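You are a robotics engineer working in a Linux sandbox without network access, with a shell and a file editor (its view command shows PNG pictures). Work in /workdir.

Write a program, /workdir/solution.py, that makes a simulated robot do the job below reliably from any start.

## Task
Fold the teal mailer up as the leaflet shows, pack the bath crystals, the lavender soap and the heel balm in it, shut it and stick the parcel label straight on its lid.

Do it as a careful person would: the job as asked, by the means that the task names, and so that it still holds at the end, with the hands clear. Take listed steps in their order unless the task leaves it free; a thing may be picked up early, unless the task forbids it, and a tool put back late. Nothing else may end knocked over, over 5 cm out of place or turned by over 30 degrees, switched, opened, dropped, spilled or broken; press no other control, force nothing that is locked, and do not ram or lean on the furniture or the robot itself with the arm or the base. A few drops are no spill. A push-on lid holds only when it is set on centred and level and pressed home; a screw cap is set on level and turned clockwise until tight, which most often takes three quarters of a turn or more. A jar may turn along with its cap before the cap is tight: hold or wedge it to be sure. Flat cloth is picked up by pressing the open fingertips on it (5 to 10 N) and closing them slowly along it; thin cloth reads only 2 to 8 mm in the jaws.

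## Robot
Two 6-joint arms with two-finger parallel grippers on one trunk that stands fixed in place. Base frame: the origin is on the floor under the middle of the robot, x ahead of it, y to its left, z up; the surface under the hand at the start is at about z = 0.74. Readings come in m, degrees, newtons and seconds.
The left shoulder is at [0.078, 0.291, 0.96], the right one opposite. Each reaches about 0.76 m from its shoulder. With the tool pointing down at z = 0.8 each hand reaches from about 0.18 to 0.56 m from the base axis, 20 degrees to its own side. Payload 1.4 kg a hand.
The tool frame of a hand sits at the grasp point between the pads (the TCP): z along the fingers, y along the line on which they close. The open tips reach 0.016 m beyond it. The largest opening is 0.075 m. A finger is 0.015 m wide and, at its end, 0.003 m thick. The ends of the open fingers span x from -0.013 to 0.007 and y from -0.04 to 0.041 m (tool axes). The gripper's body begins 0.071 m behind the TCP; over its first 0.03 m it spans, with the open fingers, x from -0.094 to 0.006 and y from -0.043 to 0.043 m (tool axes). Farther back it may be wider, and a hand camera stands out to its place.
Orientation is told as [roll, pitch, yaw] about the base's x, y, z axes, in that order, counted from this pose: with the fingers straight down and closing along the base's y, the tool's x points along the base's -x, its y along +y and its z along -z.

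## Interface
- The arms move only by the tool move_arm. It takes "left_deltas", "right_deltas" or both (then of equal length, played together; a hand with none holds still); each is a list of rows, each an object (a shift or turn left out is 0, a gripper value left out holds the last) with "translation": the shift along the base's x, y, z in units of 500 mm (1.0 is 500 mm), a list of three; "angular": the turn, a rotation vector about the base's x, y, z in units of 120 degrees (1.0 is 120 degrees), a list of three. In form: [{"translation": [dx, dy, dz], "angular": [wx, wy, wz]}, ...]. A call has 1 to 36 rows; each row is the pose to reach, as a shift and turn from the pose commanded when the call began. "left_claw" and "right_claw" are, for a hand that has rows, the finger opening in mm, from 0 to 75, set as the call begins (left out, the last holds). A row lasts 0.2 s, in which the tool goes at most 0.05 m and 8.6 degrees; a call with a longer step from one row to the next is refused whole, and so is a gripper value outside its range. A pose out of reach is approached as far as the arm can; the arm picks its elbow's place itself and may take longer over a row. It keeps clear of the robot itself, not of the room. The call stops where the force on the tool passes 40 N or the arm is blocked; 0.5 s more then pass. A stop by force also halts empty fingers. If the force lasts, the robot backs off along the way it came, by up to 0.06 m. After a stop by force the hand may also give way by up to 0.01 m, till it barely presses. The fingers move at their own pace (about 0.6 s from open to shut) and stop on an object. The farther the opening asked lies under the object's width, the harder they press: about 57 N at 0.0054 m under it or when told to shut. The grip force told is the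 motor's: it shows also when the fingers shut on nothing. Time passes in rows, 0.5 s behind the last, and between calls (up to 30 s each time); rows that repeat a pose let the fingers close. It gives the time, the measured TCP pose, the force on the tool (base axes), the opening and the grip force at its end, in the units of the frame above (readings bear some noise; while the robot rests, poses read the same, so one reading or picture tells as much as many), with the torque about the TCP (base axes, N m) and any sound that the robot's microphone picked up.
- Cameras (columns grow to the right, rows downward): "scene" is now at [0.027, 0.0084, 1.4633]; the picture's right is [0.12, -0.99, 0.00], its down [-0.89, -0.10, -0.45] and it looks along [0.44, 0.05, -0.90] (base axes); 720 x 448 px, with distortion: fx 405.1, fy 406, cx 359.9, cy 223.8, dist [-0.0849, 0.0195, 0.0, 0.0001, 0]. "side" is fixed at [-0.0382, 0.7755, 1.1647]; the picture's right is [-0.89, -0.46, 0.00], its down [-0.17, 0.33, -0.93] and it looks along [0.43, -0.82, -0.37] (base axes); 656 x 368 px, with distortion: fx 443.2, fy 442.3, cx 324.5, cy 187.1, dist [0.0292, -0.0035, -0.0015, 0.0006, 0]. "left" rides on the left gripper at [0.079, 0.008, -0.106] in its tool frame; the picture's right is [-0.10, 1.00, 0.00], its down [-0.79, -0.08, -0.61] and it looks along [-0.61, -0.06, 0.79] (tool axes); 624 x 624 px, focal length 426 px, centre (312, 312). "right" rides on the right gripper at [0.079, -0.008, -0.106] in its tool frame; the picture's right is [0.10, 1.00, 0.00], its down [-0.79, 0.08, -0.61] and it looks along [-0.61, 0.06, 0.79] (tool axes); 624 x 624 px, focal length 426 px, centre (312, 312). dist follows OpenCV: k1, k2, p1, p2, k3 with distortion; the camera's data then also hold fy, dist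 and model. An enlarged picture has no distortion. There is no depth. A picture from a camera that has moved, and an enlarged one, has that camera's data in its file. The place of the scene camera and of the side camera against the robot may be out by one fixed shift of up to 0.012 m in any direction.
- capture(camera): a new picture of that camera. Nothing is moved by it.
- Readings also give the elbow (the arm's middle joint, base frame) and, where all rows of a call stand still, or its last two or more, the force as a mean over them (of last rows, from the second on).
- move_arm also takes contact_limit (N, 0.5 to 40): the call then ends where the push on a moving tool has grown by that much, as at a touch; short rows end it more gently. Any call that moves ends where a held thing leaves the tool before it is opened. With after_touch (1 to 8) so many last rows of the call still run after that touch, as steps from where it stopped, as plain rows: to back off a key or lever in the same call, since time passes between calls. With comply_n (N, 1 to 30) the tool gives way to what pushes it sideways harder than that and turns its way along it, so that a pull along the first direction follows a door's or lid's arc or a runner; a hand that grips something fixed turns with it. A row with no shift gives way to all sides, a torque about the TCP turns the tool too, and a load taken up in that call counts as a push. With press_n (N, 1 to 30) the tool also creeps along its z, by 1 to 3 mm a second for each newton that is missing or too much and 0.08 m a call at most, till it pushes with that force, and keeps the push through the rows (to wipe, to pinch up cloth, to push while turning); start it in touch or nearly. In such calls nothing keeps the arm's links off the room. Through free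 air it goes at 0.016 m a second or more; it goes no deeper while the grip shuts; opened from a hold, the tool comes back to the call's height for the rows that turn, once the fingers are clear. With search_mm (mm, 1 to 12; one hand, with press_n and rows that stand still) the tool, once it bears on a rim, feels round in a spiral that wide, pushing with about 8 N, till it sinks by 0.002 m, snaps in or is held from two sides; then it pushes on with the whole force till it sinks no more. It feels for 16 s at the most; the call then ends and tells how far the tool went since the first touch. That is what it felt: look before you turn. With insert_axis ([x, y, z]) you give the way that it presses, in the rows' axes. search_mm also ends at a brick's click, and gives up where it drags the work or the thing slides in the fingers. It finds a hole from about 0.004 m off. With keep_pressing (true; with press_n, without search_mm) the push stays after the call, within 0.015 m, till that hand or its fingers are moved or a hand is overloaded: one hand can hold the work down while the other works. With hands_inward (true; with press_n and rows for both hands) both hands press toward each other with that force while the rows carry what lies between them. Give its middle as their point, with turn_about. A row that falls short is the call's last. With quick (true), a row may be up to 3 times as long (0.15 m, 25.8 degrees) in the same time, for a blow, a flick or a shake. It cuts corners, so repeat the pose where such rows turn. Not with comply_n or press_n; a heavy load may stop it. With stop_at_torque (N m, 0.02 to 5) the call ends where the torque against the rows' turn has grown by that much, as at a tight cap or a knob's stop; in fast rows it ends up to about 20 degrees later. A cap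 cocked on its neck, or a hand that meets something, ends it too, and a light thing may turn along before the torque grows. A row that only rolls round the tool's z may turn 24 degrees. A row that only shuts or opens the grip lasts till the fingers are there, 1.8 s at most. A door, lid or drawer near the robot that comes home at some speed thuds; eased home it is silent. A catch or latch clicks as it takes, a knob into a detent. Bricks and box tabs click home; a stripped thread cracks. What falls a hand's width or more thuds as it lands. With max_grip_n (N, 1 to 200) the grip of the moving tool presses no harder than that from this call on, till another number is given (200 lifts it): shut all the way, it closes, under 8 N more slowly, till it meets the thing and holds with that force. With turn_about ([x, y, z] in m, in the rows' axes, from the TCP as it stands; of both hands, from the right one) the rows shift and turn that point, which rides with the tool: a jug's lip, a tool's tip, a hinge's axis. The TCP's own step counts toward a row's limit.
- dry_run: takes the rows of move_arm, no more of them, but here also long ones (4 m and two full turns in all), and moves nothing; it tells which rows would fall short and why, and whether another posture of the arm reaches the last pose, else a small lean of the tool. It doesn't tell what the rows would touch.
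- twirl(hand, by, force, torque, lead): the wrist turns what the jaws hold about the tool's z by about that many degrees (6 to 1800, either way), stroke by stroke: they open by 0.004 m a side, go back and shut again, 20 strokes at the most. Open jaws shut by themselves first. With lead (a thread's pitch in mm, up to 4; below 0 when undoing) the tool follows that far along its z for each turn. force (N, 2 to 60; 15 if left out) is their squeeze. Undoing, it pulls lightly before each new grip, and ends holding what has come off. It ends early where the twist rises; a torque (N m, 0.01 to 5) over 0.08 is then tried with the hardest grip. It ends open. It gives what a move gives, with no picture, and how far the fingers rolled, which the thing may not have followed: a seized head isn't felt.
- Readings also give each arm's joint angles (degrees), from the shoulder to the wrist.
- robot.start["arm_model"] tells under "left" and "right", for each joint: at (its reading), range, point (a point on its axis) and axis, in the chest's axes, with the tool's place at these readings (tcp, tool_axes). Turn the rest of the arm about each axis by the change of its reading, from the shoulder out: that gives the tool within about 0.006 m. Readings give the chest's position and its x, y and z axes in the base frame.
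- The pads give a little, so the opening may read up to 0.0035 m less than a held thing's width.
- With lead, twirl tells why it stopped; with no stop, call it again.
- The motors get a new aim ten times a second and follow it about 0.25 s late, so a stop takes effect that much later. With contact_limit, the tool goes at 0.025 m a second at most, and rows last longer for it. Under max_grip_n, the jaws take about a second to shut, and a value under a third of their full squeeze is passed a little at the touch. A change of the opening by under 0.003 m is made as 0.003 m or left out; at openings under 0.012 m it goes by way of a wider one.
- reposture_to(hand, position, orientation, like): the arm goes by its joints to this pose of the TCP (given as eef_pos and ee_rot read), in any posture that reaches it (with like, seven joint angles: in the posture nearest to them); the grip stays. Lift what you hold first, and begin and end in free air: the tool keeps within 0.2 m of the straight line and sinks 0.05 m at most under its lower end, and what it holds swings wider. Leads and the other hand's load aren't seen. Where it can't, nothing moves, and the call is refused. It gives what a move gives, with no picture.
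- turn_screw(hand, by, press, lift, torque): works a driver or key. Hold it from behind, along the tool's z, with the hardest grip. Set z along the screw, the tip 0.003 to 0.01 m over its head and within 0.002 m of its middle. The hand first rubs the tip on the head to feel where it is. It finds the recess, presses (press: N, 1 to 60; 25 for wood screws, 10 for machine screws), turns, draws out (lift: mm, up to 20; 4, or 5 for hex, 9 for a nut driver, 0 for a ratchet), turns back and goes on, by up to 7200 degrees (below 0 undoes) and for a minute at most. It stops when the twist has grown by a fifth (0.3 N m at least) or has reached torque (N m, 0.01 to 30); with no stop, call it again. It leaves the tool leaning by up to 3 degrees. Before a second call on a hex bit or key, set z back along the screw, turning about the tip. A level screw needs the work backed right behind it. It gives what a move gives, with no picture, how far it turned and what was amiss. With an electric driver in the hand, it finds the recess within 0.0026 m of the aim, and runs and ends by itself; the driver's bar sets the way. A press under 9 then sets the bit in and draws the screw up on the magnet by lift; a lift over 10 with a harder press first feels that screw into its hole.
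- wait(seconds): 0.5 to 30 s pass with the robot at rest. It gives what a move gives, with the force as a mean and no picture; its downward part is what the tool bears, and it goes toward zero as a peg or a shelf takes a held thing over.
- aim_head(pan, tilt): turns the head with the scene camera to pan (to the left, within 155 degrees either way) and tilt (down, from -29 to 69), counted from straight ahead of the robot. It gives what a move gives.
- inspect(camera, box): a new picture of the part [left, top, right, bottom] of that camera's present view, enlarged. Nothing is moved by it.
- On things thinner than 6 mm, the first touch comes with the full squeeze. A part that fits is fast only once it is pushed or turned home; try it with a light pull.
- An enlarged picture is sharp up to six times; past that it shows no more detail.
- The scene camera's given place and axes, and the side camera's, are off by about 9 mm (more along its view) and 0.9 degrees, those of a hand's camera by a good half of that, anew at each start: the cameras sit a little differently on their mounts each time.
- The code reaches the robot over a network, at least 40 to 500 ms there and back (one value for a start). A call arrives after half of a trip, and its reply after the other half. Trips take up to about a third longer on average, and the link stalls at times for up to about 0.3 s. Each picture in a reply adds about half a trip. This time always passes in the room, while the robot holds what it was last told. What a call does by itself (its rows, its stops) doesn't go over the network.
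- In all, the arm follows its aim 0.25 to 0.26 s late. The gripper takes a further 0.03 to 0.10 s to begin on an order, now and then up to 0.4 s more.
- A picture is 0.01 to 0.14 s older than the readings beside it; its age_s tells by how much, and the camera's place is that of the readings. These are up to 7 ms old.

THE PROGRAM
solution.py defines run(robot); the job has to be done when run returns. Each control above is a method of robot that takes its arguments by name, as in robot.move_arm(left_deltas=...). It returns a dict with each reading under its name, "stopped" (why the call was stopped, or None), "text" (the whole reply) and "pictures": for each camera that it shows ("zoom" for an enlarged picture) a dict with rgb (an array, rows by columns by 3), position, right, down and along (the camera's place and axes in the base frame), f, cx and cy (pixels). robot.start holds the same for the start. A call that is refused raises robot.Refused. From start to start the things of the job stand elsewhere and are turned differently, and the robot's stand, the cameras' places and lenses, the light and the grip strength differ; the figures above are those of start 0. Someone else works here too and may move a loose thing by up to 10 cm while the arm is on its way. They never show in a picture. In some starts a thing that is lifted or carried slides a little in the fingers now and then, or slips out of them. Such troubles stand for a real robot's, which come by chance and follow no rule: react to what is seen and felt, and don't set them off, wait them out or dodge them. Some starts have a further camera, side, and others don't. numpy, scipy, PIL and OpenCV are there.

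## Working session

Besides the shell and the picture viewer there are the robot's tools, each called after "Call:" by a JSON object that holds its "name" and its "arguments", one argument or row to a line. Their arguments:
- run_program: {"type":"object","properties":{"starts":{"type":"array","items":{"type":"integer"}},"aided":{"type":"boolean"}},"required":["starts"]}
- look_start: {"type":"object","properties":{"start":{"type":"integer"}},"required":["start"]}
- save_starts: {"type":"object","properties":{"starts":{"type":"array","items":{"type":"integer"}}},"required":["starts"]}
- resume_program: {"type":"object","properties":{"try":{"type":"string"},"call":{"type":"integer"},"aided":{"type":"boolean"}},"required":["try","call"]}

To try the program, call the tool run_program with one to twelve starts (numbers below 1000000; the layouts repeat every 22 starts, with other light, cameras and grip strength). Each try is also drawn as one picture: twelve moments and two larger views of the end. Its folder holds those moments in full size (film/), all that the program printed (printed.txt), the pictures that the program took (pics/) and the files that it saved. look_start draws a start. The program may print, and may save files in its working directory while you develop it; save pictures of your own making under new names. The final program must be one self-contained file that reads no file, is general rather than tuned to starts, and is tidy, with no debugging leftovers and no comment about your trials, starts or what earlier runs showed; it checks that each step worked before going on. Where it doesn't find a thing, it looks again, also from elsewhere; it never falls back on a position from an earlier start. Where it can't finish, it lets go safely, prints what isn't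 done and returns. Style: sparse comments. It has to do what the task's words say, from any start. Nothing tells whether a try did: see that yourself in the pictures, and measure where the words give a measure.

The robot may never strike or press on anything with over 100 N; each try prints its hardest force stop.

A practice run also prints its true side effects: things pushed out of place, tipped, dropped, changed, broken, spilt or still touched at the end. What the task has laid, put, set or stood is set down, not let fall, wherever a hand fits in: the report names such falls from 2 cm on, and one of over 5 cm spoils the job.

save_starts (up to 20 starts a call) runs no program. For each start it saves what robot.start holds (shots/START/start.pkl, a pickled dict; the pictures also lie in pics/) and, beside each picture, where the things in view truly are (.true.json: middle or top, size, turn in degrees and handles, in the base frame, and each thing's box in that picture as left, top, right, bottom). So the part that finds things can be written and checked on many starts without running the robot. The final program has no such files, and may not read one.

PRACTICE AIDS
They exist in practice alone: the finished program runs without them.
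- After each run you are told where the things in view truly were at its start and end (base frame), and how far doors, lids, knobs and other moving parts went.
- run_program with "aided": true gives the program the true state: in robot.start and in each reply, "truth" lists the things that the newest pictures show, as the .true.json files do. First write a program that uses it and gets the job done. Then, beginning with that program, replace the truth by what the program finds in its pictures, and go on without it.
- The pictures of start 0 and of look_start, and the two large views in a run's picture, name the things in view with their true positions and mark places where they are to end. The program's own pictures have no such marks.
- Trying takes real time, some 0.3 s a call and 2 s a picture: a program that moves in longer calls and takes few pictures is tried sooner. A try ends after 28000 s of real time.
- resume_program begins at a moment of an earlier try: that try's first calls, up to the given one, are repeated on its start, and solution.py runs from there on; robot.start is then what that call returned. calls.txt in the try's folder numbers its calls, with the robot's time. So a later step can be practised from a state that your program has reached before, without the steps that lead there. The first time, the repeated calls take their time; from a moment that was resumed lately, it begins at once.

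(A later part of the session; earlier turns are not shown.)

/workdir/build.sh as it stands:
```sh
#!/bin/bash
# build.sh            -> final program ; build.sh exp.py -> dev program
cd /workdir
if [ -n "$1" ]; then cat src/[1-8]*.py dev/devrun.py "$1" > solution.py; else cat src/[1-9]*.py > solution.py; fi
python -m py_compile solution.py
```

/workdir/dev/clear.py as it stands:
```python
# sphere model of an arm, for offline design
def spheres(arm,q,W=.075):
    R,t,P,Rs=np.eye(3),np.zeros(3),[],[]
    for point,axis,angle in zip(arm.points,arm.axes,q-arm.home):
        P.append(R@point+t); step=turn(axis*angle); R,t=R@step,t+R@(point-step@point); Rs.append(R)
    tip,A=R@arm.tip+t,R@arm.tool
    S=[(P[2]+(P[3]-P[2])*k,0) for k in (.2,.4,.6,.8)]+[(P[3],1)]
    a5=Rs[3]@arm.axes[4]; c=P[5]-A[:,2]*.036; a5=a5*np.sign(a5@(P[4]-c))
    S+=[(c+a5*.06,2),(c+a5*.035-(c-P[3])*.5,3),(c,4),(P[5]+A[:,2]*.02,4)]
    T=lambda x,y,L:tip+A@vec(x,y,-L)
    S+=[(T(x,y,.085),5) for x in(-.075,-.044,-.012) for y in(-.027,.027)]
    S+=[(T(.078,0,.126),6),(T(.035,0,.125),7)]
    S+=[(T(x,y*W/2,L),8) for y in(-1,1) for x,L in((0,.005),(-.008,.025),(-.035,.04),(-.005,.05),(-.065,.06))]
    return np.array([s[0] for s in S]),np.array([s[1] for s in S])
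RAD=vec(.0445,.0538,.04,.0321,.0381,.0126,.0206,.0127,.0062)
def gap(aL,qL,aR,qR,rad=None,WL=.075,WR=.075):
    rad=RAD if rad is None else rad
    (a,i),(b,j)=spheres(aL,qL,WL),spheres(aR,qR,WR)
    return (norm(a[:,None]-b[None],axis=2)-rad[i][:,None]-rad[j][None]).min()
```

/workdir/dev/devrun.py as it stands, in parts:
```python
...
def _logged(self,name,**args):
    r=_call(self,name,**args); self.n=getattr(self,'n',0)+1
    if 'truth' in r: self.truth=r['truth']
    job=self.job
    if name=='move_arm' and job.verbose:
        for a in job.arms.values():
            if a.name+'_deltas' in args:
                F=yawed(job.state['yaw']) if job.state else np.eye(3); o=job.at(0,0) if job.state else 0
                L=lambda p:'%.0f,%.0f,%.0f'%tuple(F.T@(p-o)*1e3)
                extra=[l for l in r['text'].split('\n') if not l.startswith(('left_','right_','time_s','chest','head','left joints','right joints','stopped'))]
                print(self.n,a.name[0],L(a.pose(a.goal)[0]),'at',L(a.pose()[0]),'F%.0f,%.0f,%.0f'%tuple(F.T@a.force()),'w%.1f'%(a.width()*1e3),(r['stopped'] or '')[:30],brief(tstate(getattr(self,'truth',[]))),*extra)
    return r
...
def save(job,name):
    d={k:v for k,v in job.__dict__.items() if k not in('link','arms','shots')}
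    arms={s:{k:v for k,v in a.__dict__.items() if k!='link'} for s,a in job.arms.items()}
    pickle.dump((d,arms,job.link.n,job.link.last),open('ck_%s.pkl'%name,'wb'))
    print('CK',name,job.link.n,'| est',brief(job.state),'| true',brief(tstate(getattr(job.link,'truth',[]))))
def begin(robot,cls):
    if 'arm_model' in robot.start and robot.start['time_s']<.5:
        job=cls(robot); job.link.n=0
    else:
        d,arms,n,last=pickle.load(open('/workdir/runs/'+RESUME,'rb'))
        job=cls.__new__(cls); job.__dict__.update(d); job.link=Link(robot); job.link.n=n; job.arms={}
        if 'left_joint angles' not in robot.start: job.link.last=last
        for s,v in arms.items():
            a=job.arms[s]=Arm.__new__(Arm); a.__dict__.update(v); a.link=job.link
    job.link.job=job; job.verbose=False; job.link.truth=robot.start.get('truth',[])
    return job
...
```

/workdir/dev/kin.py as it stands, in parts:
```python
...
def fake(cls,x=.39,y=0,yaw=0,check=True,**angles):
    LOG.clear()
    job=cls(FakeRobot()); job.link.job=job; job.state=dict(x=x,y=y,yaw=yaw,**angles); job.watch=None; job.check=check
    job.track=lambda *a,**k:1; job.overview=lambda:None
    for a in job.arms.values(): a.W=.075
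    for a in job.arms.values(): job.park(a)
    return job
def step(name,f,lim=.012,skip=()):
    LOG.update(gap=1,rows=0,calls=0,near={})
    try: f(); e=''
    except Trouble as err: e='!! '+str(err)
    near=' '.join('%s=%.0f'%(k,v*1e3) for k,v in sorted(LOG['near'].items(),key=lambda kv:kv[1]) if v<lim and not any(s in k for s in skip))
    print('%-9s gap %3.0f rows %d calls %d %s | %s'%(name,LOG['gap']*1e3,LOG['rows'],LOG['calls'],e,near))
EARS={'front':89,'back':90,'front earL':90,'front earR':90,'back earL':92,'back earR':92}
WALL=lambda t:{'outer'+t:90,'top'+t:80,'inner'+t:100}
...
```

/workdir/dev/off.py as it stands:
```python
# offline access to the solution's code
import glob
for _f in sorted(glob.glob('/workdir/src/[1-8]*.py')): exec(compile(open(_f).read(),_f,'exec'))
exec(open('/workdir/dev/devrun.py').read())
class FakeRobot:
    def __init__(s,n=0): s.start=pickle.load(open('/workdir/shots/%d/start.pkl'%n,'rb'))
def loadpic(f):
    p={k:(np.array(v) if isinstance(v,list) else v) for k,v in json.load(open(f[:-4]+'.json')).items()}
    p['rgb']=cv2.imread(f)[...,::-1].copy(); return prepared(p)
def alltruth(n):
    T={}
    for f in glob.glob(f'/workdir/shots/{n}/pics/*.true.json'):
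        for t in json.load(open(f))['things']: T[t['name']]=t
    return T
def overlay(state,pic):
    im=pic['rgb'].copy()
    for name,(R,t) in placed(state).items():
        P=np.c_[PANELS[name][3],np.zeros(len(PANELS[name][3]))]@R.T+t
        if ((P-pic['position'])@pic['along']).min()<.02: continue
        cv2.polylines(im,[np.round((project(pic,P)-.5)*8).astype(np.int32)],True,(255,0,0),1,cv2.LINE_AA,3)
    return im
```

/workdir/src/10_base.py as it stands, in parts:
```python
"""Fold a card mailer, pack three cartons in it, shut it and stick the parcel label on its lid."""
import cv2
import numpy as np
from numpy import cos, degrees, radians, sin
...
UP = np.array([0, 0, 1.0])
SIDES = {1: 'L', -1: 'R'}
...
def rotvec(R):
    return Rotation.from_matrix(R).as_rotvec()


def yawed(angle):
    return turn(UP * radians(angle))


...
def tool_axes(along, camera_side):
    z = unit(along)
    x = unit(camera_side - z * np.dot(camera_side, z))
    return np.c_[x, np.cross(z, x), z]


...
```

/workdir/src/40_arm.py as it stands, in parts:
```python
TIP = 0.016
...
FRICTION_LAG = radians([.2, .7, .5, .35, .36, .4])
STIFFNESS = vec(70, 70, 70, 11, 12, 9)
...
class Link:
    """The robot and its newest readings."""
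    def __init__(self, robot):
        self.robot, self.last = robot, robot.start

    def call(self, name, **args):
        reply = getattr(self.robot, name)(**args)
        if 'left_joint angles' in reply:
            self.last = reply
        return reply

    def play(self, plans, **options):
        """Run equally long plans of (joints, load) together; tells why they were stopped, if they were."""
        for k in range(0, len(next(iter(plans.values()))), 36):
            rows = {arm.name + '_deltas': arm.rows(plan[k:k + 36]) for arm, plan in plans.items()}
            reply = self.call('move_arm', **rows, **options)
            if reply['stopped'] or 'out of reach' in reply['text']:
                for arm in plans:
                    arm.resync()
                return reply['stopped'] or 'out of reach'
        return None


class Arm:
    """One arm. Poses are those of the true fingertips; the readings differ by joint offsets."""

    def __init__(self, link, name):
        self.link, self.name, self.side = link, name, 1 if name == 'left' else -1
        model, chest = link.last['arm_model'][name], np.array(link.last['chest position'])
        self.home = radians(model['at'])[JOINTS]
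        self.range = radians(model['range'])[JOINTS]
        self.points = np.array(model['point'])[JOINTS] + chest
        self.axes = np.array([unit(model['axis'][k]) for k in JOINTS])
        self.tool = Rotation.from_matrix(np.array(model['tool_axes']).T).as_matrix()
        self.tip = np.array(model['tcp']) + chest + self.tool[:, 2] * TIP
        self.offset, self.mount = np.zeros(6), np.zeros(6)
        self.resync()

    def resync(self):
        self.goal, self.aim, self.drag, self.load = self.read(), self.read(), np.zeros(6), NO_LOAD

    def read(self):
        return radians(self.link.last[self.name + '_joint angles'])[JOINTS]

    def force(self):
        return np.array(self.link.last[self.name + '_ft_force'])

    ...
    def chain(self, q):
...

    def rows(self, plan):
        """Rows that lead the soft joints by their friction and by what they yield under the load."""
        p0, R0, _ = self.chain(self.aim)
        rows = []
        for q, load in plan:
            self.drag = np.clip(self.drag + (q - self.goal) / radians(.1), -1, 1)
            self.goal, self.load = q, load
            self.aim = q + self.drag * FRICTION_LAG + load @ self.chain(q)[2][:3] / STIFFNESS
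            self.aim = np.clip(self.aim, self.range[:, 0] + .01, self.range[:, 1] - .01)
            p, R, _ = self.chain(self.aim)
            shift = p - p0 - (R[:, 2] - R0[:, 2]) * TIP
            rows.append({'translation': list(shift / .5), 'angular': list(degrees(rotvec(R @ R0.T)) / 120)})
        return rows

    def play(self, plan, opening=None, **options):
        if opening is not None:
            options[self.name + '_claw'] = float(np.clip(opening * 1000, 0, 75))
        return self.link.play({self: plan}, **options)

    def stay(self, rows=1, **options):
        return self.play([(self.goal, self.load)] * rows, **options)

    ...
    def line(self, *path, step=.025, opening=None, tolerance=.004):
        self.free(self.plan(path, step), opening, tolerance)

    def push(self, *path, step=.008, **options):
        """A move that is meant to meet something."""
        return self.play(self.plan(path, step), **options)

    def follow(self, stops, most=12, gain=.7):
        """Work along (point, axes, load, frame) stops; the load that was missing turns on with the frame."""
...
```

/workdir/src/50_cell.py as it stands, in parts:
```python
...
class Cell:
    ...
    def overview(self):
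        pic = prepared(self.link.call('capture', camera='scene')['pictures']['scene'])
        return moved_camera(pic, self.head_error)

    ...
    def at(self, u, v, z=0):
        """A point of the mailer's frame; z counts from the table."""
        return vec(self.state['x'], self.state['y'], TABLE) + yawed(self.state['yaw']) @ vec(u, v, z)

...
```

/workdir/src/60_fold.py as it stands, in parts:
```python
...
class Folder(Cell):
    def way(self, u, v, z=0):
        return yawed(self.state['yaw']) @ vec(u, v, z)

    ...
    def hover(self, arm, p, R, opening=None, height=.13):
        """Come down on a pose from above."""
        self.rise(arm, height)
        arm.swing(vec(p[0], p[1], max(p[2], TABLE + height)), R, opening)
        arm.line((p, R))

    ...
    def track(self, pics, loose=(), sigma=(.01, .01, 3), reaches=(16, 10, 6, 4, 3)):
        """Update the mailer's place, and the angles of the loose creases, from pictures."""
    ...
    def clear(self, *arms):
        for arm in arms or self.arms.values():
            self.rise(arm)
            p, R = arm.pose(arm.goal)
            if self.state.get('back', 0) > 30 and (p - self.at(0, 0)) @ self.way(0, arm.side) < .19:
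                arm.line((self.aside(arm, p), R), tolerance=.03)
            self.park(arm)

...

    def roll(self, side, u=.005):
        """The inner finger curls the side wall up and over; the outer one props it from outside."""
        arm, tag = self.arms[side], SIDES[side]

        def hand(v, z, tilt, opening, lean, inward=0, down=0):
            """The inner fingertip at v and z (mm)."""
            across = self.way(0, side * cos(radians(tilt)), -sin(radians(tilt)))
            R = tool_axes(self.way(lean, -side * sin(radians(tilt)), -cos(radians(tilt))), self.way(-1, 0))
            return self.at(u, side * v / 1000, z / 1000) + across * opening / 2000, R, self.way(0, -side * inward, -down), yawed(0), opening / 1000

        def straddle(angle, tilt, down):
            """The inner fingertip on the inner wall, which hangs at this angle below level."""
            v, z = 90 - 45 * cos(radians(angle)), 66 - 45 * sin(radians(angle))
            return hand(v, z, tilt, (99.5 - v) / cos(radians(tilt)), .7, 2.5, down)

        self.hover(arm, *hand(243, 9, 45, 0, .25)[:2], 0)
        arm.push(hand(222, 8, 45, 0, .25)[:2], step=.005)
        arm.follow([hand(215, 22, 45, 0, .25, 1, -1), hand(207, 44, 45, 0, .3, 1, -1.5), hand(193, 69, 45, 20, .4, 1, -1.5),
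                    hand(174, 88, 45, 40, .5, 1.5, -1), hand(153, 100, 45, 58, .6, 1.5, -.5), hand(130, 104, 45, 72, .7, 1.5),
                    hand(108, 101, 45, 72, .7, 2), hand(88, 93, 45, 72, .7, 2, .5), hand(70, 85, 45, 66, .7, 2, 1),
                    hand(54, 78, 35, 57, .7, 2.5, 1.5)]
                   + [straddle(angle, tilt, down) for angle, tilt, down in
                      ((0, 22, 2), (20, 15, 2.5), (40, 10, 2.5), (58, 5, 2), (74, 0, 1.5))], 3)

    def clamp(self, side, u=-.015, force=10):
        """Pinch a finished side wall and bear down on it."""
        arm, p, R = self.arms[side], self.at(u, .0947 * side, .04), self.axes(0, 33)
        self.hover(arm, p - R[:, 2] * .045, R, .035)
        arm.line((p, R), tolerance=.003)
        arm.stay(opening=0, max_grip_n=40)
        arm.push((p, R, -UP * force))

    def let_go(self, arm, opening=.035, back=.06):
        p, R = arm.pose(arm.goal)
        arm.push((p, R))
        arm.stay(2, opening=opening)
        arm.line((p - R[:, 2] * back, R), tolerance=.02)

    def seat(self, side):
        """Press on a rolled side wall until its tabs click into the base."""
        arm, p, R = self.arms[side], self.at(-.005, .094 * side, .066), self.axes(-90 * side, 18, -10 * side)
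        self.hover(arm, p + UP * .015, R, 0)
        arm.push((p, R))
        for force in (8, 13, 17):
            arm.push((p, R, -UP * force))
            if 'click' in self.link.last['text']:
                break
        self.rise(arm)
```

Call:
{"name": "resume_program", "arguments": {
  "try": "055_start0",
  "call": 276,
  "aided": true
}}

```text
start 0: the program crashed; ended at 828 s after 44 calls; force stops 0; side effects: gift box right back ear is still touched; picture: runs/056_start0/film.png
truly, at the start (base frame, m): teal mailer middle [0.345, 0.034, 0.741], turned -94.0 degrees; bath crystals middle [0.48, 0.276, 0.748], turned -140.0 degrees; teal mailer inside top [0.349, 0.034, 0.743], turned -94.0 degrees; lavender soap middle [0.407, 0.4, 0.748], turned 60.0 degrees; heel balm middle [0.299, -0.25, 0.748], turned -10.0 degrees; parcel label middle [0.506, -0.308, 0.815], turned -117.0 degrees; teal mailer right front ear middle [0.249, -0.081, 0.741], turned to -0.0 degrees (shut 90.0, open 0.0); teal mailer right outer wall middle [0.338, -0.096, 0.741], turned to -0.0 degrees (shut 90.0, open 0.0); teal mailer right wall top middle [0.335, -0.13, 0.741], turned to 0.0 degrees (shut 90.0, open 0.0); teal mailer front wall middle [0.255, 0.04, 0.741], turned to 0.0 degrees (shut 90.0, open 0.0); teal mailer left front ear middle [0.264, 0.161, 0.741], turned to -0.0 degrees (shut 90.0, open 0.0); teal mailer left outer wall middle [0.353, 0.164, 0.741], turned to -0.0 degrees (shut 90.0, open 0.0); teal mailer right inner wall middle [0.333, -0.165, 0.741], turned to 0.0 degrees (shut 90.0, open 0.0); teal mailer left wall top middle [0.356, 0.199, 0.741], turned to 0.0 degrees (shut 90.0, open 0.0); teal mailer left inner wall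 middle [0.358, 0.233, 0.741], turned to 0.0 degrees (shut 90.0, open 0.0); teal mailer right back ear middle [0.427, -0.092, 0.741], turned to 0.0 degrees (shut 90.0, open 0.0)
truly, at the end (base frame, m): teal mailer middle [0.366, 0.015, 0.742], turned -91.0 degrees; bath crystals middle [0.48, 0.276, 0.748], turned -140.0 degrees; teal mailer inside top [0.37, 0.015, 0.743], turned -91.0 degrees; lavender soap middle [0.407, 0.4, 0.748], turned 60.0 degrees; heel balm middle [0.299, -0.25, 0.748], turned -10.0 degrees; parcel label middle [0.506, -0.308, 0.815], turned -117.0 degrees; teal mailer left front ear middle [0.333, 0.111, 0.773], turned to 89.5 degrees (shut 90.0, open 0.0); teal mailer right back ear middle [0.399, -0.08, 0.774], turned to 90.1 degrees (shut 90.0, open 0.0); teal mailer left wall top middle [0.367, 0.111, 0.805], turned to 89.8 degrees (shut 90.0, open 0.0); teal mailer left outer wall middle [0.367, 0.114, 0.773], turned to 89.5 degrees (shut 90.0, open 0.0); teal mailer left inner wall middle [0.367, 0.107, 0.774], turned to 89.5 degrees (shut 90.0, open 0.0); teal mailer right front ear middle [0.331, -0.078, 0.773], turned to 91.2 degrees (shut 90.0, open 0.0); teal mailer right outer wall middle [0.365, -0.115, 0.742], turned to 0.0 degrees (shut 90.0, open 0.0); teal mailer left back ear middle [0.401, 0.11, 0.773], turned to 89.5 degrees (shut 90.0, open 0.0); teal mailer right wall top middle [0.364, -0.149, 0.743], turned to 0.7 degrees (shut 90.0, open 0.0); teal mailer right lid wing middle [0.429, -0.095, 0.863], turned to 1.1 degrees (shut 90.0, open 0.0)
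truly, parts that move: teal mailer right front ear turns from 90 (shut) to 0 (open) degrees: -0 at the start, -0 to 91.4 on the way, 91.2 at the end; teal mailer right outer wall turns from 90 (shut) to 0 (open) degrees: -0 at the start, -0.1 to 0.1 on the way, 0 at the end; teal mailer right wall top turns from 90 (shut) to 0 (open) degrees: 0 at the start, 0 to 5.7 on the way, 0.7 at the end; teal mailer front wall turns from 90 (shut) to 0 (open) degrees: 0 at the start, 0 to 84 on the way, 83.9 at the end; teal mailer left front ear turns from 90 (shut) to 0 (open) degrees: -0 at the start, -0 to 92.3 on the way, 89.5 at the end; teal mailer left outer wall turns from 90 (shut) to 0 (open) degrees: -0 at the start, -0.1 to 90.6 on the way, 89.5 at the end; teal mailer right inner wall turns from 90 (shut) to 0 (open) degrees: 0 at the start, 0 to 38.3 on the way, 13.8 at the end; teal mailer left wall top turns from 90 (shut) to 0 (open) degrees: 0 at the start, 0 to 91.6 on the way, 89.8 at the end
CK up 291 | est (359,22,1.6) front=84 innerL=12 | true (359,20,1.0) front=84
CK straddle 309 | est (359,22,1.6) front=84 innerL=12 | true (358,16,3.0) innerL=72 outerL=89 topL=91
310 l 18,92,22 at 18,86,19 F-0,-0,1 w18.0 stopped in row 3 (left hand):  (365,17,0.0 tilt1) innerL=101 outerL=90 topL=79
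311 l 18,92,16 at 14,88,14 F0,1,4 w18.3  (365,17,0.0) innerL=99 outerL=90 topL=80 heard: click, click
312 l 18,92,12 at 15,87,13 F-3,2,12 w18.3  (364,16,0.0) innerL=97 outerL=90 topL=82
313 l 18,92,8 at 15,86,12 F-5,4,22 w18.5  (365,16,0.0) innerL=90 outerL=90 topL=89
314 l 18,92,8 at 14,86,11 F-5,3,24 w18.3  (365,16,0.0) innerL=90 outerL=90 topL=89
316 l 18,95,8 at 15,88,12 F-1,-1,18 w8.6  (365,14,0.0) innerL=90 outerL=90 topL=90
317 l 18,95,8 at 15,88,12 F0,0,17 w8.6  (365,14,0.0) innerL=90 outerL=90 topL=90
318 l 18,95,8 at 18,90,14 F-1,-2,6 w8.6  (366,15,0.0) innerL=90 outerL=90 topL=90
319 l 18,95,8 at 18,89,14 F-1,-0,0 w30.6  (366,15,-1.0) innerL=90 outerL=90 topL=90
320 l -24,95,50 at -20,95,45 F0,0,-1 w30.6  (366,15,-1.0) innerL=90 outerL=90 topL=90 left hand out of reach, approached as far as the arm can: row 3 (row 3: the arm would meet the robot's body; short by 0.006 m and 0.0 degrees)
Traceback (most recent call last):
  File "solution.py", line 888, in run
    job.let_go(L,.03)
    ~~~~~~~~~~^^^^^^^
  File "solution.py", line 799, in let_go
    arm.line((p - R[:, 2] * back, R), tolerance=.02)
    ~~~~~~~~^^^^^^^^^^^^^^^^^^^^^^^^^^^^^^^^^^^^^^^^
  File "solution.py", line 434, in line
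    self.free(self.plan(path, step), opening, tolerance)
    ~~~~~~~~~^^^^^^^^^^^^^^^^^^^^^^^^^^^^^^^^^^^^^^^^^^^
  File "solution.py", line 430, in free
    raise Trouble(f'the {self.name} arm was stopped: {stop}')
<run_path>.Trouble: the left arm was stopped: out of reach
```

```bash
cd /workdir
tail -15 runs/056_start0/calls.txt | cut -c1-250; ls runs/056_start0/pics
```

```text
306 808.5 s move_arm
307 809.6 s move_arm
308 810.8 s move_arm
309 812.0 s move_arm
310 813.9 s move_arm
311 815.2 s move_arm
312 816.4 s move_arm
313 817.8 s move_arm
314 819.1 s move_arm
315 819.4 s inspect
316 820.5 s move_arm
317 821.9 s move_arm
318 824.2 s move_arm
319 826.5 s move_arm
320 827.8 s move_arm
333_scene.json
333_scene.png
373_zoom.json
373_zoom.png
```

```bash
cd /workdir; sed -i "s/(r\['stopped'\] or '')\[:30\]/(r['stopped'] or '')[:120]/" dev/devrun.py
python - <<'E'
s=open('/workdir/src/60_fold.py').read()
a=s.index("    def roll(")
b=s.index("    def clamp(")
s=s[:a]+'''    def roll(self, side):
        """The inner finger curls the side wall up and over, the outer one props it, the palm presses the tabs home."""
        arm, tag = self.arms[side], SIDES[side]

        def hand(v, z, tilt, opening, lean, inward=0, down=0):
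            """The inner fingertip at v and z (mm)."""
            across = self.way(0, side * cos(radians(tilt)), -sin(radians(tilt)))
            R = tool_axes(self.way(lean, -side * sin(radians(tilt)), -cos(radians(tilt))), self.way(-1, 0))
            tip = self.at(np.interp(lean, (.7, 1), (.005, .016)), side * v / 1000, z / 1000)
            return tip + across * opening / 2000, R, self.way(0, -side * inward, -down), yawed(0), opening / 1000

        def straddle(angle, tilt, lean, down):
            """The inner fingertip on the inner wall, which hangs at this angle below level."""
            v, z = 90 - 45 * cos(radians(angle)), 66 - 45 * sin(radians(angle))
            return hand(v, z, tilt, (99.5 - v) / cos(radians(tilt)), lean, 2.5, down)

        self.hover(arm, *hand(243, 9, 45, 0, .25)[:2], 0)
        arm.push(hand(222, 8, 45, 0, .25)[:2], step=.005)
        arm.follow([hand(215, 22, 45, 0, .25, 1, -1), hand(207, 44, 45, 0, .3, 1, -1.5), hand(193, 69, 45, 20, .4, 1, -1.5),
                    hand(174, 88, 45, 40, .5, 1.5, -1), hand(153, 100, 45, 58, .6, 1.5, -.5), hand(130, 104, 45, 72, .7, 1.5),
                    hand(108, 101, 45, 72, .7, 2), hand(88, 93, 45, 72, .7, 2, .5), hand(70, 85, 45, 66, .7, 2, 1),
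                    hand(54, 78, 35, 57, .7, 2.5, 1.5), straddle(0, 22, .7, 2), straddle(20, 15, .7, 2.5),
                    straddle(40, 10, .8, 2.5), straddle(58, 5, .9, 2), straddle(74, 0, 1, 1.5)], 3)
        arm.push(hand(86, 20, 0, 16, 1, 1, 1.5)[:3], opening=.016)
        for down in (4, 8):
            arm.push(hand(87, 12, 0, 16, 1, 1, down)[:3])
        arm.push(hand(90, 12, 0, 9, 1, 0, 8)[:3], opening=0, max_grip_n=200)
        self.let_go(arm, .03, UP * .07)

'''+s[b:]
s=s.replace('''    def let_go(self, arm, opening=.035, back=.06):''','''    def let_go(self, arm, opening, away):''').replace("arm.line((p - R[:, 2] * back, R), tolerance=.02)","arm.line((p + away, R), tolerance=.02)")
s=s[:s.index("    def seat(")].rstrip()+'\n'
s=s.replace("def clamp(self, side, u=-.015, force=10):","def clamp(self, side, u=-.005, force=10):").replace("self.hover(arm, p - R[:, 2] * .045, R, .035)","self.hover(arm, p + UP * .04, R, .035)")
open('/workdir/src/60_fold.py','w').write(s)
E
cat > dev/e.py <<'E'
RESUME='056_start0/ck_up.pkl'
ONLY=['topL','outerL','innerL','front','topR','outerR','innerR']
def run(robot):
    job=begin(robot,Folder); L,R=job.arms[1],job.arms[-1]
    job.verbose=True
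    job.roll(1)
    job.verbose=False
    job.state.update({'outerL':90,'topL':90,'innerL':90,'back':90,'front':90})
    job.clear(L)
    job.let_go(R,.02,UP*.05)
    job.clear(R)
    job.track([job.overview()])
    save(job,'left')
    ONLY[:]=['topR','outerR','innerR']
    job.verbose=True
    job.clamp(1)
    job.roll(-1)
    job.verbose=False
    job.clear(R)
    job.let_go(L,.035,UP*.05)
    job.clear()
    job.state.update({'outerR':90,'topR':90,'innerR':90})
    job.track([job.overview()])
    save(job,'walls')
E
cat > dev/t.py <<'E'
exec(open('/workdir/dev/kin.py').read())
for x,y in((.364,.017),(.41,-.03)):
  job=fake(Folder,x,y,0,**EARS,**WALL('L')); L,R=job.arms[1],job.arms[-1]; print(x,y)
  step('clamp',lambda:job.clamp(1))
  step('roll',lambda:job.roll(-1))
  job.state.update(WALL('R'))
  step('clear',lambda:job.clear(R))
  step('unclamp',lambda:job.let_go(L,.035,UP*.05))
  step('clear',lambda:job.clear())
E
python dev/t.py; ./build.sh dev/e.py
```

```text
0.364 0.017
clamp     gap 399 rows 24 calls 5  | lfinger/front earL=-1 lfinger/topL=-0 lfinger/outerL=1 lfinger/innerL=1 lfinger/tuck=10
roll      gap  40 rows 77 calls 25  | rfinger/front earR=-1 rfinger/back earR=-1 rfinger/wingR=10 rfinger/lid=10
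clear     gap  55 rows 18 calls 3  | 
unclamp   gap 410 rows 12 calls 3  | lfinger/front earL=-1 lfinger/topL=-0 lfinger/outerL=1 lfinger/innerL=1
clear     gap 399 rows 16 calls 4  | 
0.41 -0.03
clamp     gap 369 rows 28 calls 5  | lfinger/front earL=-1 lfinger/topL=-0 lfinger/outerL=1 lfinger/innerL=1 lfinger/tuck=12
roll      gap  46 rows 76 calls 25  | rfinger/front earR=-1 rfinger/back earR=-1 rfinger/wingR=10 rfinger/lid=10
clear     gap  64 rows 17 calls 3  | 
unclamp   gap 370 rows 12 calls 3  | lfinger/front earL=-1 lfinger/topL=-0 lfinger/outerL=1 lfinger/innerL=1
clear     gap 372 rows 19 calls 4  | <string>:20: RuntimeWarning: invalid value encountered in divide
```

Call:
{"name": "resume_program", "arguments": {
  "try": "056_start0",
  "call": 291,
  "aided": true
}}

```text
start 0: the program crashed; ended at 813 s after 18 calls; force stops 0; side effects: gift box right back ear is still touched; gift box left side is still touched; gift box left inner is still touched; picture: runs/057_start0/film.png
truly, at the start (base frame, m): teal mailer middle [0.345, 0.034, 0.741], turned -94.0 degrees; bath crystals middle [0.48, 0.276, 0.748], turned -140.0 degrees; teal mailer inside top [0.349, 0.034, 0.743], turned -94.0 degrees; lavender soap middle [0.407, 0.4, 0.748], turned 60.0 degrees; heel balm middle [0.299, -0.25, 0.748], turned -10.0 degrees; parcel label middle [0.506, -0.308, 0.815], turned -117.0 degrees; teal mailer right front ear middle [0.249, -0.081, 0.741], turned to -0.0 degrees (shut 90.0, open 0.0); teal mailer right outer wall middle [0.338, -0.096, 0.741], turned to -0.0 degrees (shut 90.0, open 0.0); teal mailer right wall top middle [0.335, -0.13, 0.741], turned to 0.0 degrees (shut 90.0, open 0.0); teal mailer front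 wall middle [0.255, 0.04, 0.741], turned to 0.0 degrees (shut 90.0, open 0.0); teal mailer left front ear middle [0.264, 0.161, 0.741], turned to -0.0 degrees (shut 90.0, open 0.0); teal mailer left outer wall middle [0.353, 0.164, 0.741], turned to -0.0 degrees (shut 90.0, open 0.0); teal mailer right inner wall middle [0.333, -0.165, 0.741], turned to 0.0 degrees (shut 90.0, open 0.0); teal mailer left wall top middle [0.356, 0.199, 0.741], turned to 0.0 degrees (shut 90.0, open 0.0); teal mailer left inner wall middle [0.358, 0.233, 0.741], turned to 0.0 degrees (shut 90.0, open 0.0); teal mailer right back ear middle [0.427, -0.092, 0.741], turned to 0.0 degrees (shut 90.0, open 0.0)
truly, at the end (base frame, m): teal mailer middle [0.362, 0.017, 0.742], turned -89.0 degrees; bath crystals middle [0.48, 0.276, 0.748], turned -140.0 degrees; teal mailer inside top [0.366, 0.017, 0.743], turned -89.0 degrees; lavender soap middle [0.407, 0.4, 0.748], turned 60.0 degrees; heel balm middle [0.299, -0.25, 0.748], turned -10.0 degrees; parcel label middle [0.506, -0.308, 0.815], turned -117.0 degrees; teal mailer left inner wall middle [0.36, 0.102, 0.776], turned to 88.6 degrees (shut 90.0, open 0.0); teal mailer left outer wall middle [0.36, 0.116, 0.773], turned to 89.1 degrees (shut 90.0, open 0.0); teal mailer right back ear middle [0.398, -0.077, 0.774], turned to 90.9 degrees (shut 90.0, open 0.0); teal mailer left back ear middle [0.395, 0.113, 0.774], turned to 89.5 degrees (shut 90.0, open 0.0); teal mailer left wall top middle [0.36, 0.113, 0.806], turned to 77.3 degrees (shut 90.0, open 0.0); teal mailer left front ear middle [0.324, 0.111, 0.774], turned to 89.4 degrees (shut 90.0, open 0.0); teal mailer right front ear middle [0.327, -0.078, 0.774], turned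 to 91.3 degrees (shut 90.0, open 0.0); teal mailer right outer wall middle [0.364, -0.113, 0.742], turned to 0.0 degrees (shut 90.0, open 0.0); teal mailer right wall top middle [0.365, -0.148, 0.742], turned to 0.7 degrees (shut 90.0, open 0.0); teal mailer right lid wing middle [0.429, -0.092, 0.863], turned to 1.1 degrees (shut 90.0, open 0.0)
truly, parts that move: teal mailer right front ear turns from 90 (shut) to 0 (open) degrees: -0 at the start, -0 to 91.3 on the way, 91.3 at the end; teal mailer right outer wall turns from 90 (shut) to 0 (open) degrees: -0 at the start, -0.1 to 0.1 on the way, 0 at the end; teal mailer right wall top turns from 90 (shut) to 0 (open) degrees: 0 at the start, 0 to 0.7 on the way, 0.7 at the end; teal mailer front wall turns from 90 (shut) to 0 (open) degrees: 0 at the start, 0 to 83.9 on the way, 83.9 at the end; teal mailer left front ear turns from 90 (shut) to 0 (open) degrees: -0 at the start, -0 to 92 on the way, 89.4 at the end; teal mailer left outer wall turns from 90 (shut) to 0 (open) degrees: -0 at the start, -0 to 90.6 on the way, 89.1 at the end; teal mailer right inner wall turns from 90 (shut) to 0 (open) degrees: 0 at the start, 0 to 13.8 on the way, 13.8 at the end; teal mailer left wall top turns from 90 (shut) to 0 (open) degrees: 0 at the start, 0 to 93.2 on the way, 77.3 at the end
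rL=26 outerL=77 topL=7
302 l 5,113,68 at 2,111,68 F-2,2,2 w71.7  (358,19,2.0) innerL=25 outerL=90 topL=7
303 l 5,93,62 at 4,97,59 F-2,4,3 w65.8  (358,19,2.0) innerL=37 outerL=91 topL=30
304 l 5,77,62 at 9,77,64 F-0,1,1 w56.8  (358,19,2.0) innerL=38 outerL=91 topL=41
305 l 5,72,55 at 8,70,57 F-1,2,2 w59.8  (358,19,2.0) innerL=38 outerL=90 topL=56
306 l 5,74,44 at 6,71,44 F0,0,1 w53.9  (358,18,2.0) innerL=39 outerL=90 topL=74
307 l 9,78,33 at 5,75,31 F0,0,2 w44.2  (358,17,2.0) innerL=44 outerL=90 topL=89
308 l 12,83,26 at 7,80,23 F0,-1,0 w31.7  (357,17,3.0) innerL=60 outerL=89 topL=93
309 l 16,89,23 at 17,85,23 F0,0,0 w22.0 stopped in row 2 (left hand): the held thing left the tool; the commanded pose is now the measured one (362,17,1.0) innerL=89 outerL=89 topL=77
Traceback (most recent call last):
  File "solution.py", line 868, in run
    job.roll(1)
    ~~~~~~~~^^^
  File "solution.py", line 781, in roll
    arm.follow([hand(215, 22, 45, 0, .25, 1, -1), hand(207, 44, 45, 0, .3, 1, -1.5), hand(193, 69, 45, 20, .4, 1, -1.5),
    ~~~~~~~~~~^^^^^^^^^^^^^^^^^^^^^^^^^^^^^^^^^^^^^^^^^^^^^^^^^^^^^^^^^^^^^^^^^^^^^^^^^^^^^^^^^^^^^^^^^^^^^^^^^^^^^^^^^^
  File "solution.py", line 446, in follow
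    raise Trouble(f'the {self.name} arm was stopped: {stop}')
<run_path>.Trouble: the left arm was stopped: stopped in row 2 (left hand): the held thing left the tool; the commanded pose is now the measured one
```

```bash
cd /workdir; python - <<'E'
s=open('/workdir/src/40_arm.py').read()
a=s.index("    def play(self, plans")
b=s.index("class Arm:")
s=s[:a]+'''    def play(self, plans, carrying=False, **options):
        """Run equally long plans of (joints, load) together; tells why they were stopped, if they were."""
        arms, slips = list(plans), 0
        todo = [np.array(aims) for aims in zip(*(arm.aims(plan) for arm, plan in plans.items()))]
        while todo:
            steps, before = [], np.array([arm.aim for arm in arms])
            for aims in todo:
                count = int(max(arm.stride(a, b) for arm, a, b in zip(arms, before, aims))) + 1
                steps += [before + (aims - before) * k / count for k in range(1, count + 1)]
                before = aims
            rows = {arm.name + '_deltas': arm.rows([aims[k] for aims in steps[:36]]) for k, arm in enumerate(arms)}
            reply = self.call('move_arm', **rows, **options)
            stop, todo = reply['stopped'], steps[36:]
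            if stop and 'left the tool' in stop and not carrying and slips < 3:
                todo, slips = steps[min(int(re.search(r'row (\\d+)|$', stop)[1] or 36), len(steps)) - 1:], slips + 1
                for arm in arms:
                    arm.aim = arm.read()
            elif stop or 'out of reach' in reply['text']:
                for arm in arms:
                    arm.resync()
                return stop or 'out of reach'
        return None


'''+s[b:]
a=s.index("    def rows(self, plan)")
b=s.index("    def play(self, plan, opening")
s=s[:a]+'''    def aims(self, plan):
        """Commands that lead the soft joints by their friction and by what they yield under the load."""
        aims = []
        for q, load in plan:
            self.drag = np.clip(self.drag + (q - self.goal) / radians(.1), -1, 1)
            self.goal, self.load = q, load
            aim = q + self.drag * FRICTION_LAG + load @ self.chain(q)[2][:3] / STIFFNESS
            aims.append(np.clip(aim, self.range[:, 0] + .01, self.range[:, 1] - .01))
        return aims

    def stride(self, a, b):
        """The way between two commands, in longest rows."""
        (p0, R0, _), (p1, R1, _) = self.chain(a), self.chain(b)
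        return max(norm(p1 - p0) / .044, degrees(norm(rotvec(R1 @ R0.T))) / 8)

    def rows(self, aims):
        p0, R0, _ = self.chain(self.aim)
        rows = []
        for self.aim in aims:
            p, R, _ = self.chain(self.aim)
            shift = p - p0 - (R[:, 2] - R0[:, 2]) * TIP
            rows.append({'translation': list(shift / .5), 'angular': list(degrees(rotvec(R @ R0.T)) / 120)})
        return rows

'''+s[b:]
open('/workdir/src/40_arm.py','w').write(s)
s=open('/workdir/src/10_base.py').read()
s=s.replace("import cv2\n","import re\n\nimport cv2\n")
open('/workdir/src/10_base.py','w').write(s)
E
sed -i 's/    job.roll(1)$/    job.roll(1); print("holder",R.force())/; s/^ONLY=.*/ONLY=["topL","outerL","innerL"]/' dev/e.py
./build.sh dev/e.py
```

```text
(no output)
```

Call:
{"name": "resume_program", "arguments": {
  "try": "056_start0",
  "call": 291,
  "aided": true
}}

```text
start 0: the program ran to its end; ended at 907 s after 78 calls; force stops 0; side effects: none; picture: runs/058_start0/film.png
truly, at the start (base frame, m): teal mailer middle [0.345, 0.034, 0.741], turned -94.0 degrees; bath crystals middle [0.48, 0.276, 0.748], turned -140.0 degrees; teal mailer inside top [0.349, 0.034, 0.743], turned -94.0 degrees; lavender soap middle [0.407, 0.4, 0.748], turned 60.0 degrees; heel balm middle [0.299, -0.25, 0.748], turned -10.0 degrees; parcel label middle [0.506, -0.308, 0.815], turned -117.0 degrees; teal mailer right front ear middle [0.249, -0.081, 0.741], turned to -0.0 degrees (shut 90.0, open 0.0); teal mailer right outer wall middle [0.338, -0.096, 0.741], turned to -0.0 degrees (shut 90.0, open 0.0); teal mailer right wall top middle [0.335, -0.13, 0.741], turned to 0.0 degrees (shut 90.0, open 0.0); teal mailer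 front wall middle [0.255, 0.04, 0.741], turned to 0.0 degrees (shut 90.0, open 0.0); teal mailer left front ear middle [0.264, 0.161, 0.741], turned to -0.0 degrees (shut 90.0, open 0.0); teal mailer left outer wall middle [0.353, 0.164, 0.741], turned to -0.0 degrees (shut 90.0, open 0.0); teal mailer right inner wall middle [0.333, -0.165, 0.741], turned to 0.0 degrees (shut 90.0, open 0.0); teal mailer left wall top middle [0.356, 0.199, 0.741], turned to 0.0 degrees (shut 90.0, open 0.0); teal mailer left inner wall middle [0.358, 0.233, 0.741], turned to 0.0 degrees (shut 90.0, open 0.0); teal mailer right back ear middle [0.427, -0.092, 0.741], turned to 0.0 degrees (shut 90.0, open 0.0)
truly, at the end (base frame, m): teal mailer middle [0.445, 0.179, 0.776], turned -112.0 degrees; bath crystals middle [0.48, 0.276, 0.748], turned -139.0 degrees; teal mailer inside top [0.449, 0.178, 0.775], turned -112.0 degrees; lavender soap middle [0.407, 0.4, 0.748], turned 60.0 degrees; heel balm middle [0.299, -0.25, 0.748], turned -10.0 degrees; parcel label middle [0.506, -0.308, 0.815], turned -117.0 degrees; teal mailer left front ear middle [0.472, 0.272, 0.823], turned to 87.3 degrees (shut 90.0, open 0.0); teal mailer front wall middle [0.416, 0.191, 0.837], turned to 84.6 degrees (shut 90.0, open 0.0); teal mailer left outer wall middle [0.503, 0.285, 0.795], turned to 49.1 degrees (shut 90.0, open 0.0); teal mailer left wall top middle [0.525, 0.298, 0.817], turned to 46.3 degrees (shut 90.0, open 0.0); teal mailer left inner wall middle [0.523, 0.268, 0.83], turned to 61.1 degrees (shut 90.0, open 0.0); label feeder middle [0.536, -0.324, 0.777], turned -117.0 degrees; teal mailer right front ear middle [0.4, 0.093, 0.824], turned to 86.2 degrees (shut 90.0, open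 0.0); teal mailer left back ear middle [0.549, 0.24, 0.772], turned to 89.7 degrees (shut 90.0, open 0.0); teal mailer back wall middle [0.519, 0.15, 0.747], turned to 45.5 degrees (shut 90.0, open 0.0); teal mailer right outer wall middle [0.397, 0.059, 0.776], turned to -0.3 degrees (shut 90.0, open 0.0)
truly, parts that move: teal mailer right front ear turns from 90 (shut) to 0 (open) degrees: -0 at the start, -0 to 91.3 on the way, 86.2 at the end; teal mailer right outer wall turns from 90 (shut) to 0 (open) degrees: -0 at the start, -0.3 to 6.6 on the way, -0.3 at the end; teal mailer right wall top turns from 90 (shut) to 0 (open) degrees: 0 at the start, -0.6 to 4.7 on the way, -0.6 at the end; teal mailer front wall turns from 90 (shut) to 0 (open) degrees: 0 at the start, 0 to 85 on the way, 84.6 at the end; teal mailer left front ear turns from 90 (shut) to 0 (open) degrees: -0 at the start, -0 to 92 on the way, 87.3 at the end; teal mailer left outer wall turns from 90 (shut) to 0 (open) degrees: -0 at the start, -0 to 90.6 on the way, 49.1 at the end; teal mailer right inner wall turns from 90 (shut) to 0 (open) degrees: 0 at the start, 0 to 21.6 on the way, 13 at the end; teal mailer left wall top turns from 90 (shut) to 0 (open) degrees: 0 at the start, 0 to 91.6 on the way, 46.3 at the end
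4.0 tilt36) 
330 l -5,95,80 at -4,95,81 F1,0,1 w34.5  (398,28,-9.0 tilt38) 
331 l -5,95,40 at -5,95,41 F-1,-0,1 w34.5  (407,25,-12.0 tilt39) 
332 l -5,95,40 at -7,96,39 F1,-2,0 w13.6  (407,25,-12.0 tilt39) 
333 l -5,95,40 at -40,117,13 F-0,-0,0 w0.0  (407,25,-12.0 tilt39) 
334 r 5,-243,130 at 5,-243,130 F-1,0,-0 w0.0  (407,25,-12.0 tilt39) innerR=14
335 r 5,-243,9 at 5,-242,11 F-0,-0,1 w0.0  (407,25,-12.0 tilt39) innerR=14
336 r 5,-222,8 at 4,-221,8 F0,1,-1 w0.0  (407,25,-12.0 tilt39) innerR=14
337 r 5,-215,22 at 2,-212,24 F1,-0,-2 w0.0  (407,34,-13.0 tilt38) innerR=14 outerR=2
338 r 5,-207,44 at 8,-204,49 F2,-0,-1 w0.0  (409,40,-13.0 tilt37) innerR=14 outerR=2
339 r 5,-200,62 at 6,-198,64 F2,-1,-1 w20.0  (410,53,-14.0 tilt37) innerR=15 outerR=2
340 r 5,-188,74 at 2,-186,74 F2,-1,-1 w40.0  (412,70,-16.0 tilt37) innerR=16 outerR=3
341 r 5,-174,79 at 2,-174,77 F1,-1,-0 w57.9  (418,89,-18.0 tilt37) innerR=16 outerR=3 topR=2
342 r 5,-155,79 at 1,-158,74 F0,-1,0 w71.9  (424,109,-20.0 tilt37) innerR=16 outerR=3 topR=2
343 r 5,-133,76 at 4,-133,74 F0,-0,0 w71.9  (433,132,-22.0 tilt37) innerR=16 outerR=3 topR=2
344 r 5,-113,68 at 2,-114,64 F-1,-1,1 w71.9  (436,149,-24.0 tilt37) innerR=18 outerR=5 topR=3
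345 r 5,-93,62 at 3,-96,58 F0,-2,1 w66.0  (439,167,-24.0 tilt35) innerR=19 outerR=5 topR=3
346 r 5,-77,62 at 3,-79,59 F0,-1,-2 w56.8  (443,181,-27.0 tilt38) innerR=22 outerR=7 topR=5
347 r 5,-72,55 at 4,-69,54 F-1,-2,-0 w59.8  (448,198,-28.0 tilt36) innerR=21 outerR=6 topR=4
348 r 5,-74,44 at 3,-73,42 F-1,-2,-1 w53.9  (448,196,-27.0 tilt35) innerR=20 outerR=5 topR=4
349 r 9,-78,33 at 10,-75,33 F-0,-1,0 w44.9  (451,196,-26.0 tilt34) innerR=13
350 r 12,-83,26 at 14,-80,28 F-1,-1,1 w33.7  (451,196,-26.0 tilt34) innerR=13
351 r 16,-89,23 at 18,-85,26 F-0,-0,1 w21.8  (451,196,-26.0 tilt34) innerR=13
352 r 16,-94,20 at 11,-92,17 F-1,-0,2 w15.6  (451,196,-26.0 tilt34) innerR=13
353 r 16,-95,12 at 5,-97,5 F-4,-1,11 w15.6  (451,196,-26.0 tilt34) innerR=13
354 r 16,-95,12 at 4,-98,4 F-4,-2,12 w15.6  (451,196,-26.0 tilt34) innerR=13
355 r 16,-95,12 at 5,-94,3 F-3,-2,10 w0.0  (451,196,-26.0 tilt34) innerR=13
356 r 16,-95,12 at 10,-96,7 F-1,-0,0 w0.0  (451,196,-26.0 tilt34) innerR=13
357 r 16,-95,12 at 12,-95,8 F-1,-0,1 w29.9  (451,196,-26.0 tilt34) innerR=13
358 r 16,-95,82 at 15,-92,81 F0,-0,-1 w29.9  (451,196,-26.0 tilt34) innerR=13
track (363,30,0.5) innerR=90 outerR=90 topR=90 0.007
CK walls 369 | est (363,30,0.5) innerR=90 outerR=90 topR=90 | true (445,179,-22.0 tilt36)
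```

```bash
cd /workdir; sed -n 15,32p runs/058_start0/printed.txt | cut -c1-220; sed -n 15,26p runs/058_start0/calls.txt >/dev/null
```

```text
306 l 5,74,44 at 5,71,43 F0,1,2 w53.9  (358,18,2.0) innerL=40 outerL=90 topL=75
307 l 9,78,33 at 4,75,31 F0,-0,2 w44.0  (358,17,3.0) innerL=45 outerL=90 topL=89
308 l 12,83,26 at 8,81,23 F-0,-1,2 w34.1  (358,17,3.0) innerL=60 outerL=89 topL=92
309 l 16,89,23 at 17,86,23 F-1,-0,1 w21.6 stopped in row 2 (left hand): the held thing left the tool; the commanded pose is now the measured one (362,18,1.0) innerL=89 outerL=89 topL=77
310 l 16,89,23 at 17,86,22 F-1,1,1 w21.6  (362,18,1.0) innerL=89 outerL=89 topL=78
311 l 16,94,20 at 17,89,20 F1,-1,1 w15.8  (362,16,1.0) innerL=102 outerL=89 topL=71
312 l 16,95,12 at 14,88,14 F-2,1,11 w15.8  (362,16,1.0) innerL=101 outerL=89 topL=72
313 l 16,95,12 at 13,87,14 F-3,0,16 w15.8  (362,16,1.0) innerL=101 outerL=89 topL=73
314 l 16,95,12 at 13,91,13 F-5,1,16 w8.6  (363,15,1.0) innerL=110 outerL=90 topL=70
315 l 16,95,12 at 15,90,16 F-2,2,8 w8.6  (363,15,1.0) innerL=110 outerL=90 topL=70
316 l 16,95,12 at 16,88,17 F-0,1,-0 w29.7  (363,15,0.0) innerL=109 outerL=90 topL=70
317 l 16,95,82 at 15,93,82 F-0,1,-1 w29.7  (363,16,0.0) innerL=109 outerL=90 topL=70
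holder [0.1 0.5 1. ]
track (362,32,0.5) innerL=90 outerL=90 topL=90 0.161
CK left 328 | est (362,32,0.5) innerL=90 outerL=90 topL=90 | true (383,28,-4.0 tilt36) innerL=61 outerL=50 topL=46
329 l -5,95,130 at -7,98,126 F0,0,0 w34.5  (383,28,-4.0 tilt36) 
330 l -5,95,80 at -4,95,81 F1,0,1 w34.5  (398,28,-9.0 tilt38) 
331 l -5,95,40 at -5,95,41 F-1,-0,1 w34.5  (407,25,-12.0 tilt39) 
```

```bash
cd /workdir
python - <<'E'
s=open('/workdir/src/40_arm.py').read()
s=s.replace("self.robot, self.last = robot, robot.start","self.robot, self.last, self.arms, self.clicks = robot, robot.start, [], 0")
s=s.replace('''            self.last = reply
        return reply
''','''            self.last = reply
            self.clicks += ''.join(re.findall('heard:.*', reply['text'])).count('click')
        return reply
''')
s=s.replace('''            if stop and 'left the tool' in stop and not''','''            for other in self.arms:
                if stop and other not in arms and other.force() @ other.load > -.5 * other.load @ other.load:
                    other.aim = other.read()
                    other.stay()
            if stop and 'left the tool' in stop and not''')
s=s.replace('''        self.offset, self.mount = np.zeros(6), np.zeros(6)
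        self.resync()
''','''        self.offset, self.mount = np.zeros(6), np.zeros(6)
        self.resync()
        link.arms.append(self)
''')
s=s.replace("if stop and other not in arms and other.force()","if stop and other not in arms and other.load.any() and other.force()")
open('/workdir/src/40_arm.py','w').write(s)
s=open('/workdir/src/60_fold.py').read()
a=s.index("        arm.push(hand(86, 20, 0, 16")
b=s.index("        self.let_go(arm, .03, UP * .07)")
s=s[:a]+'''        clicks = self.link.clicks
        for grip in (12, 18, 25):
            arm.push(hand(90, 14, 0, 9, 1, 0, 6)[:3], opening=0, max_grip_n=grip)
            arm.push(hand(90, 12, 0, 9, 1, 0, 10)[:3])
            if self.link.clicks > clicks:
                break
        arm.push(hand(88, 12, 0, 14, 1, 0, 10)[:3], opening=.014)
'''+s[b:]
open('/workdir/src/60_fold.py','w').write(s)
s=open('/workdir/dev/devrun.py').read()
s=s.replace("a.link=job.link\n","a.link=job.link; job.link.arms.append(a)\n")
open('/workdir/dev/devrun.py','w').write(s)
s=open('/workdir/dev/e.py').read()
s=s.replace("    save(job,'left')\n","    save(job,'left')\n    if not job.link.clicks: return\n")
open('/workdir/dev/e.py','w').write(s)
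E
./build.sh dev/e.py
```

```text
(no output)
```

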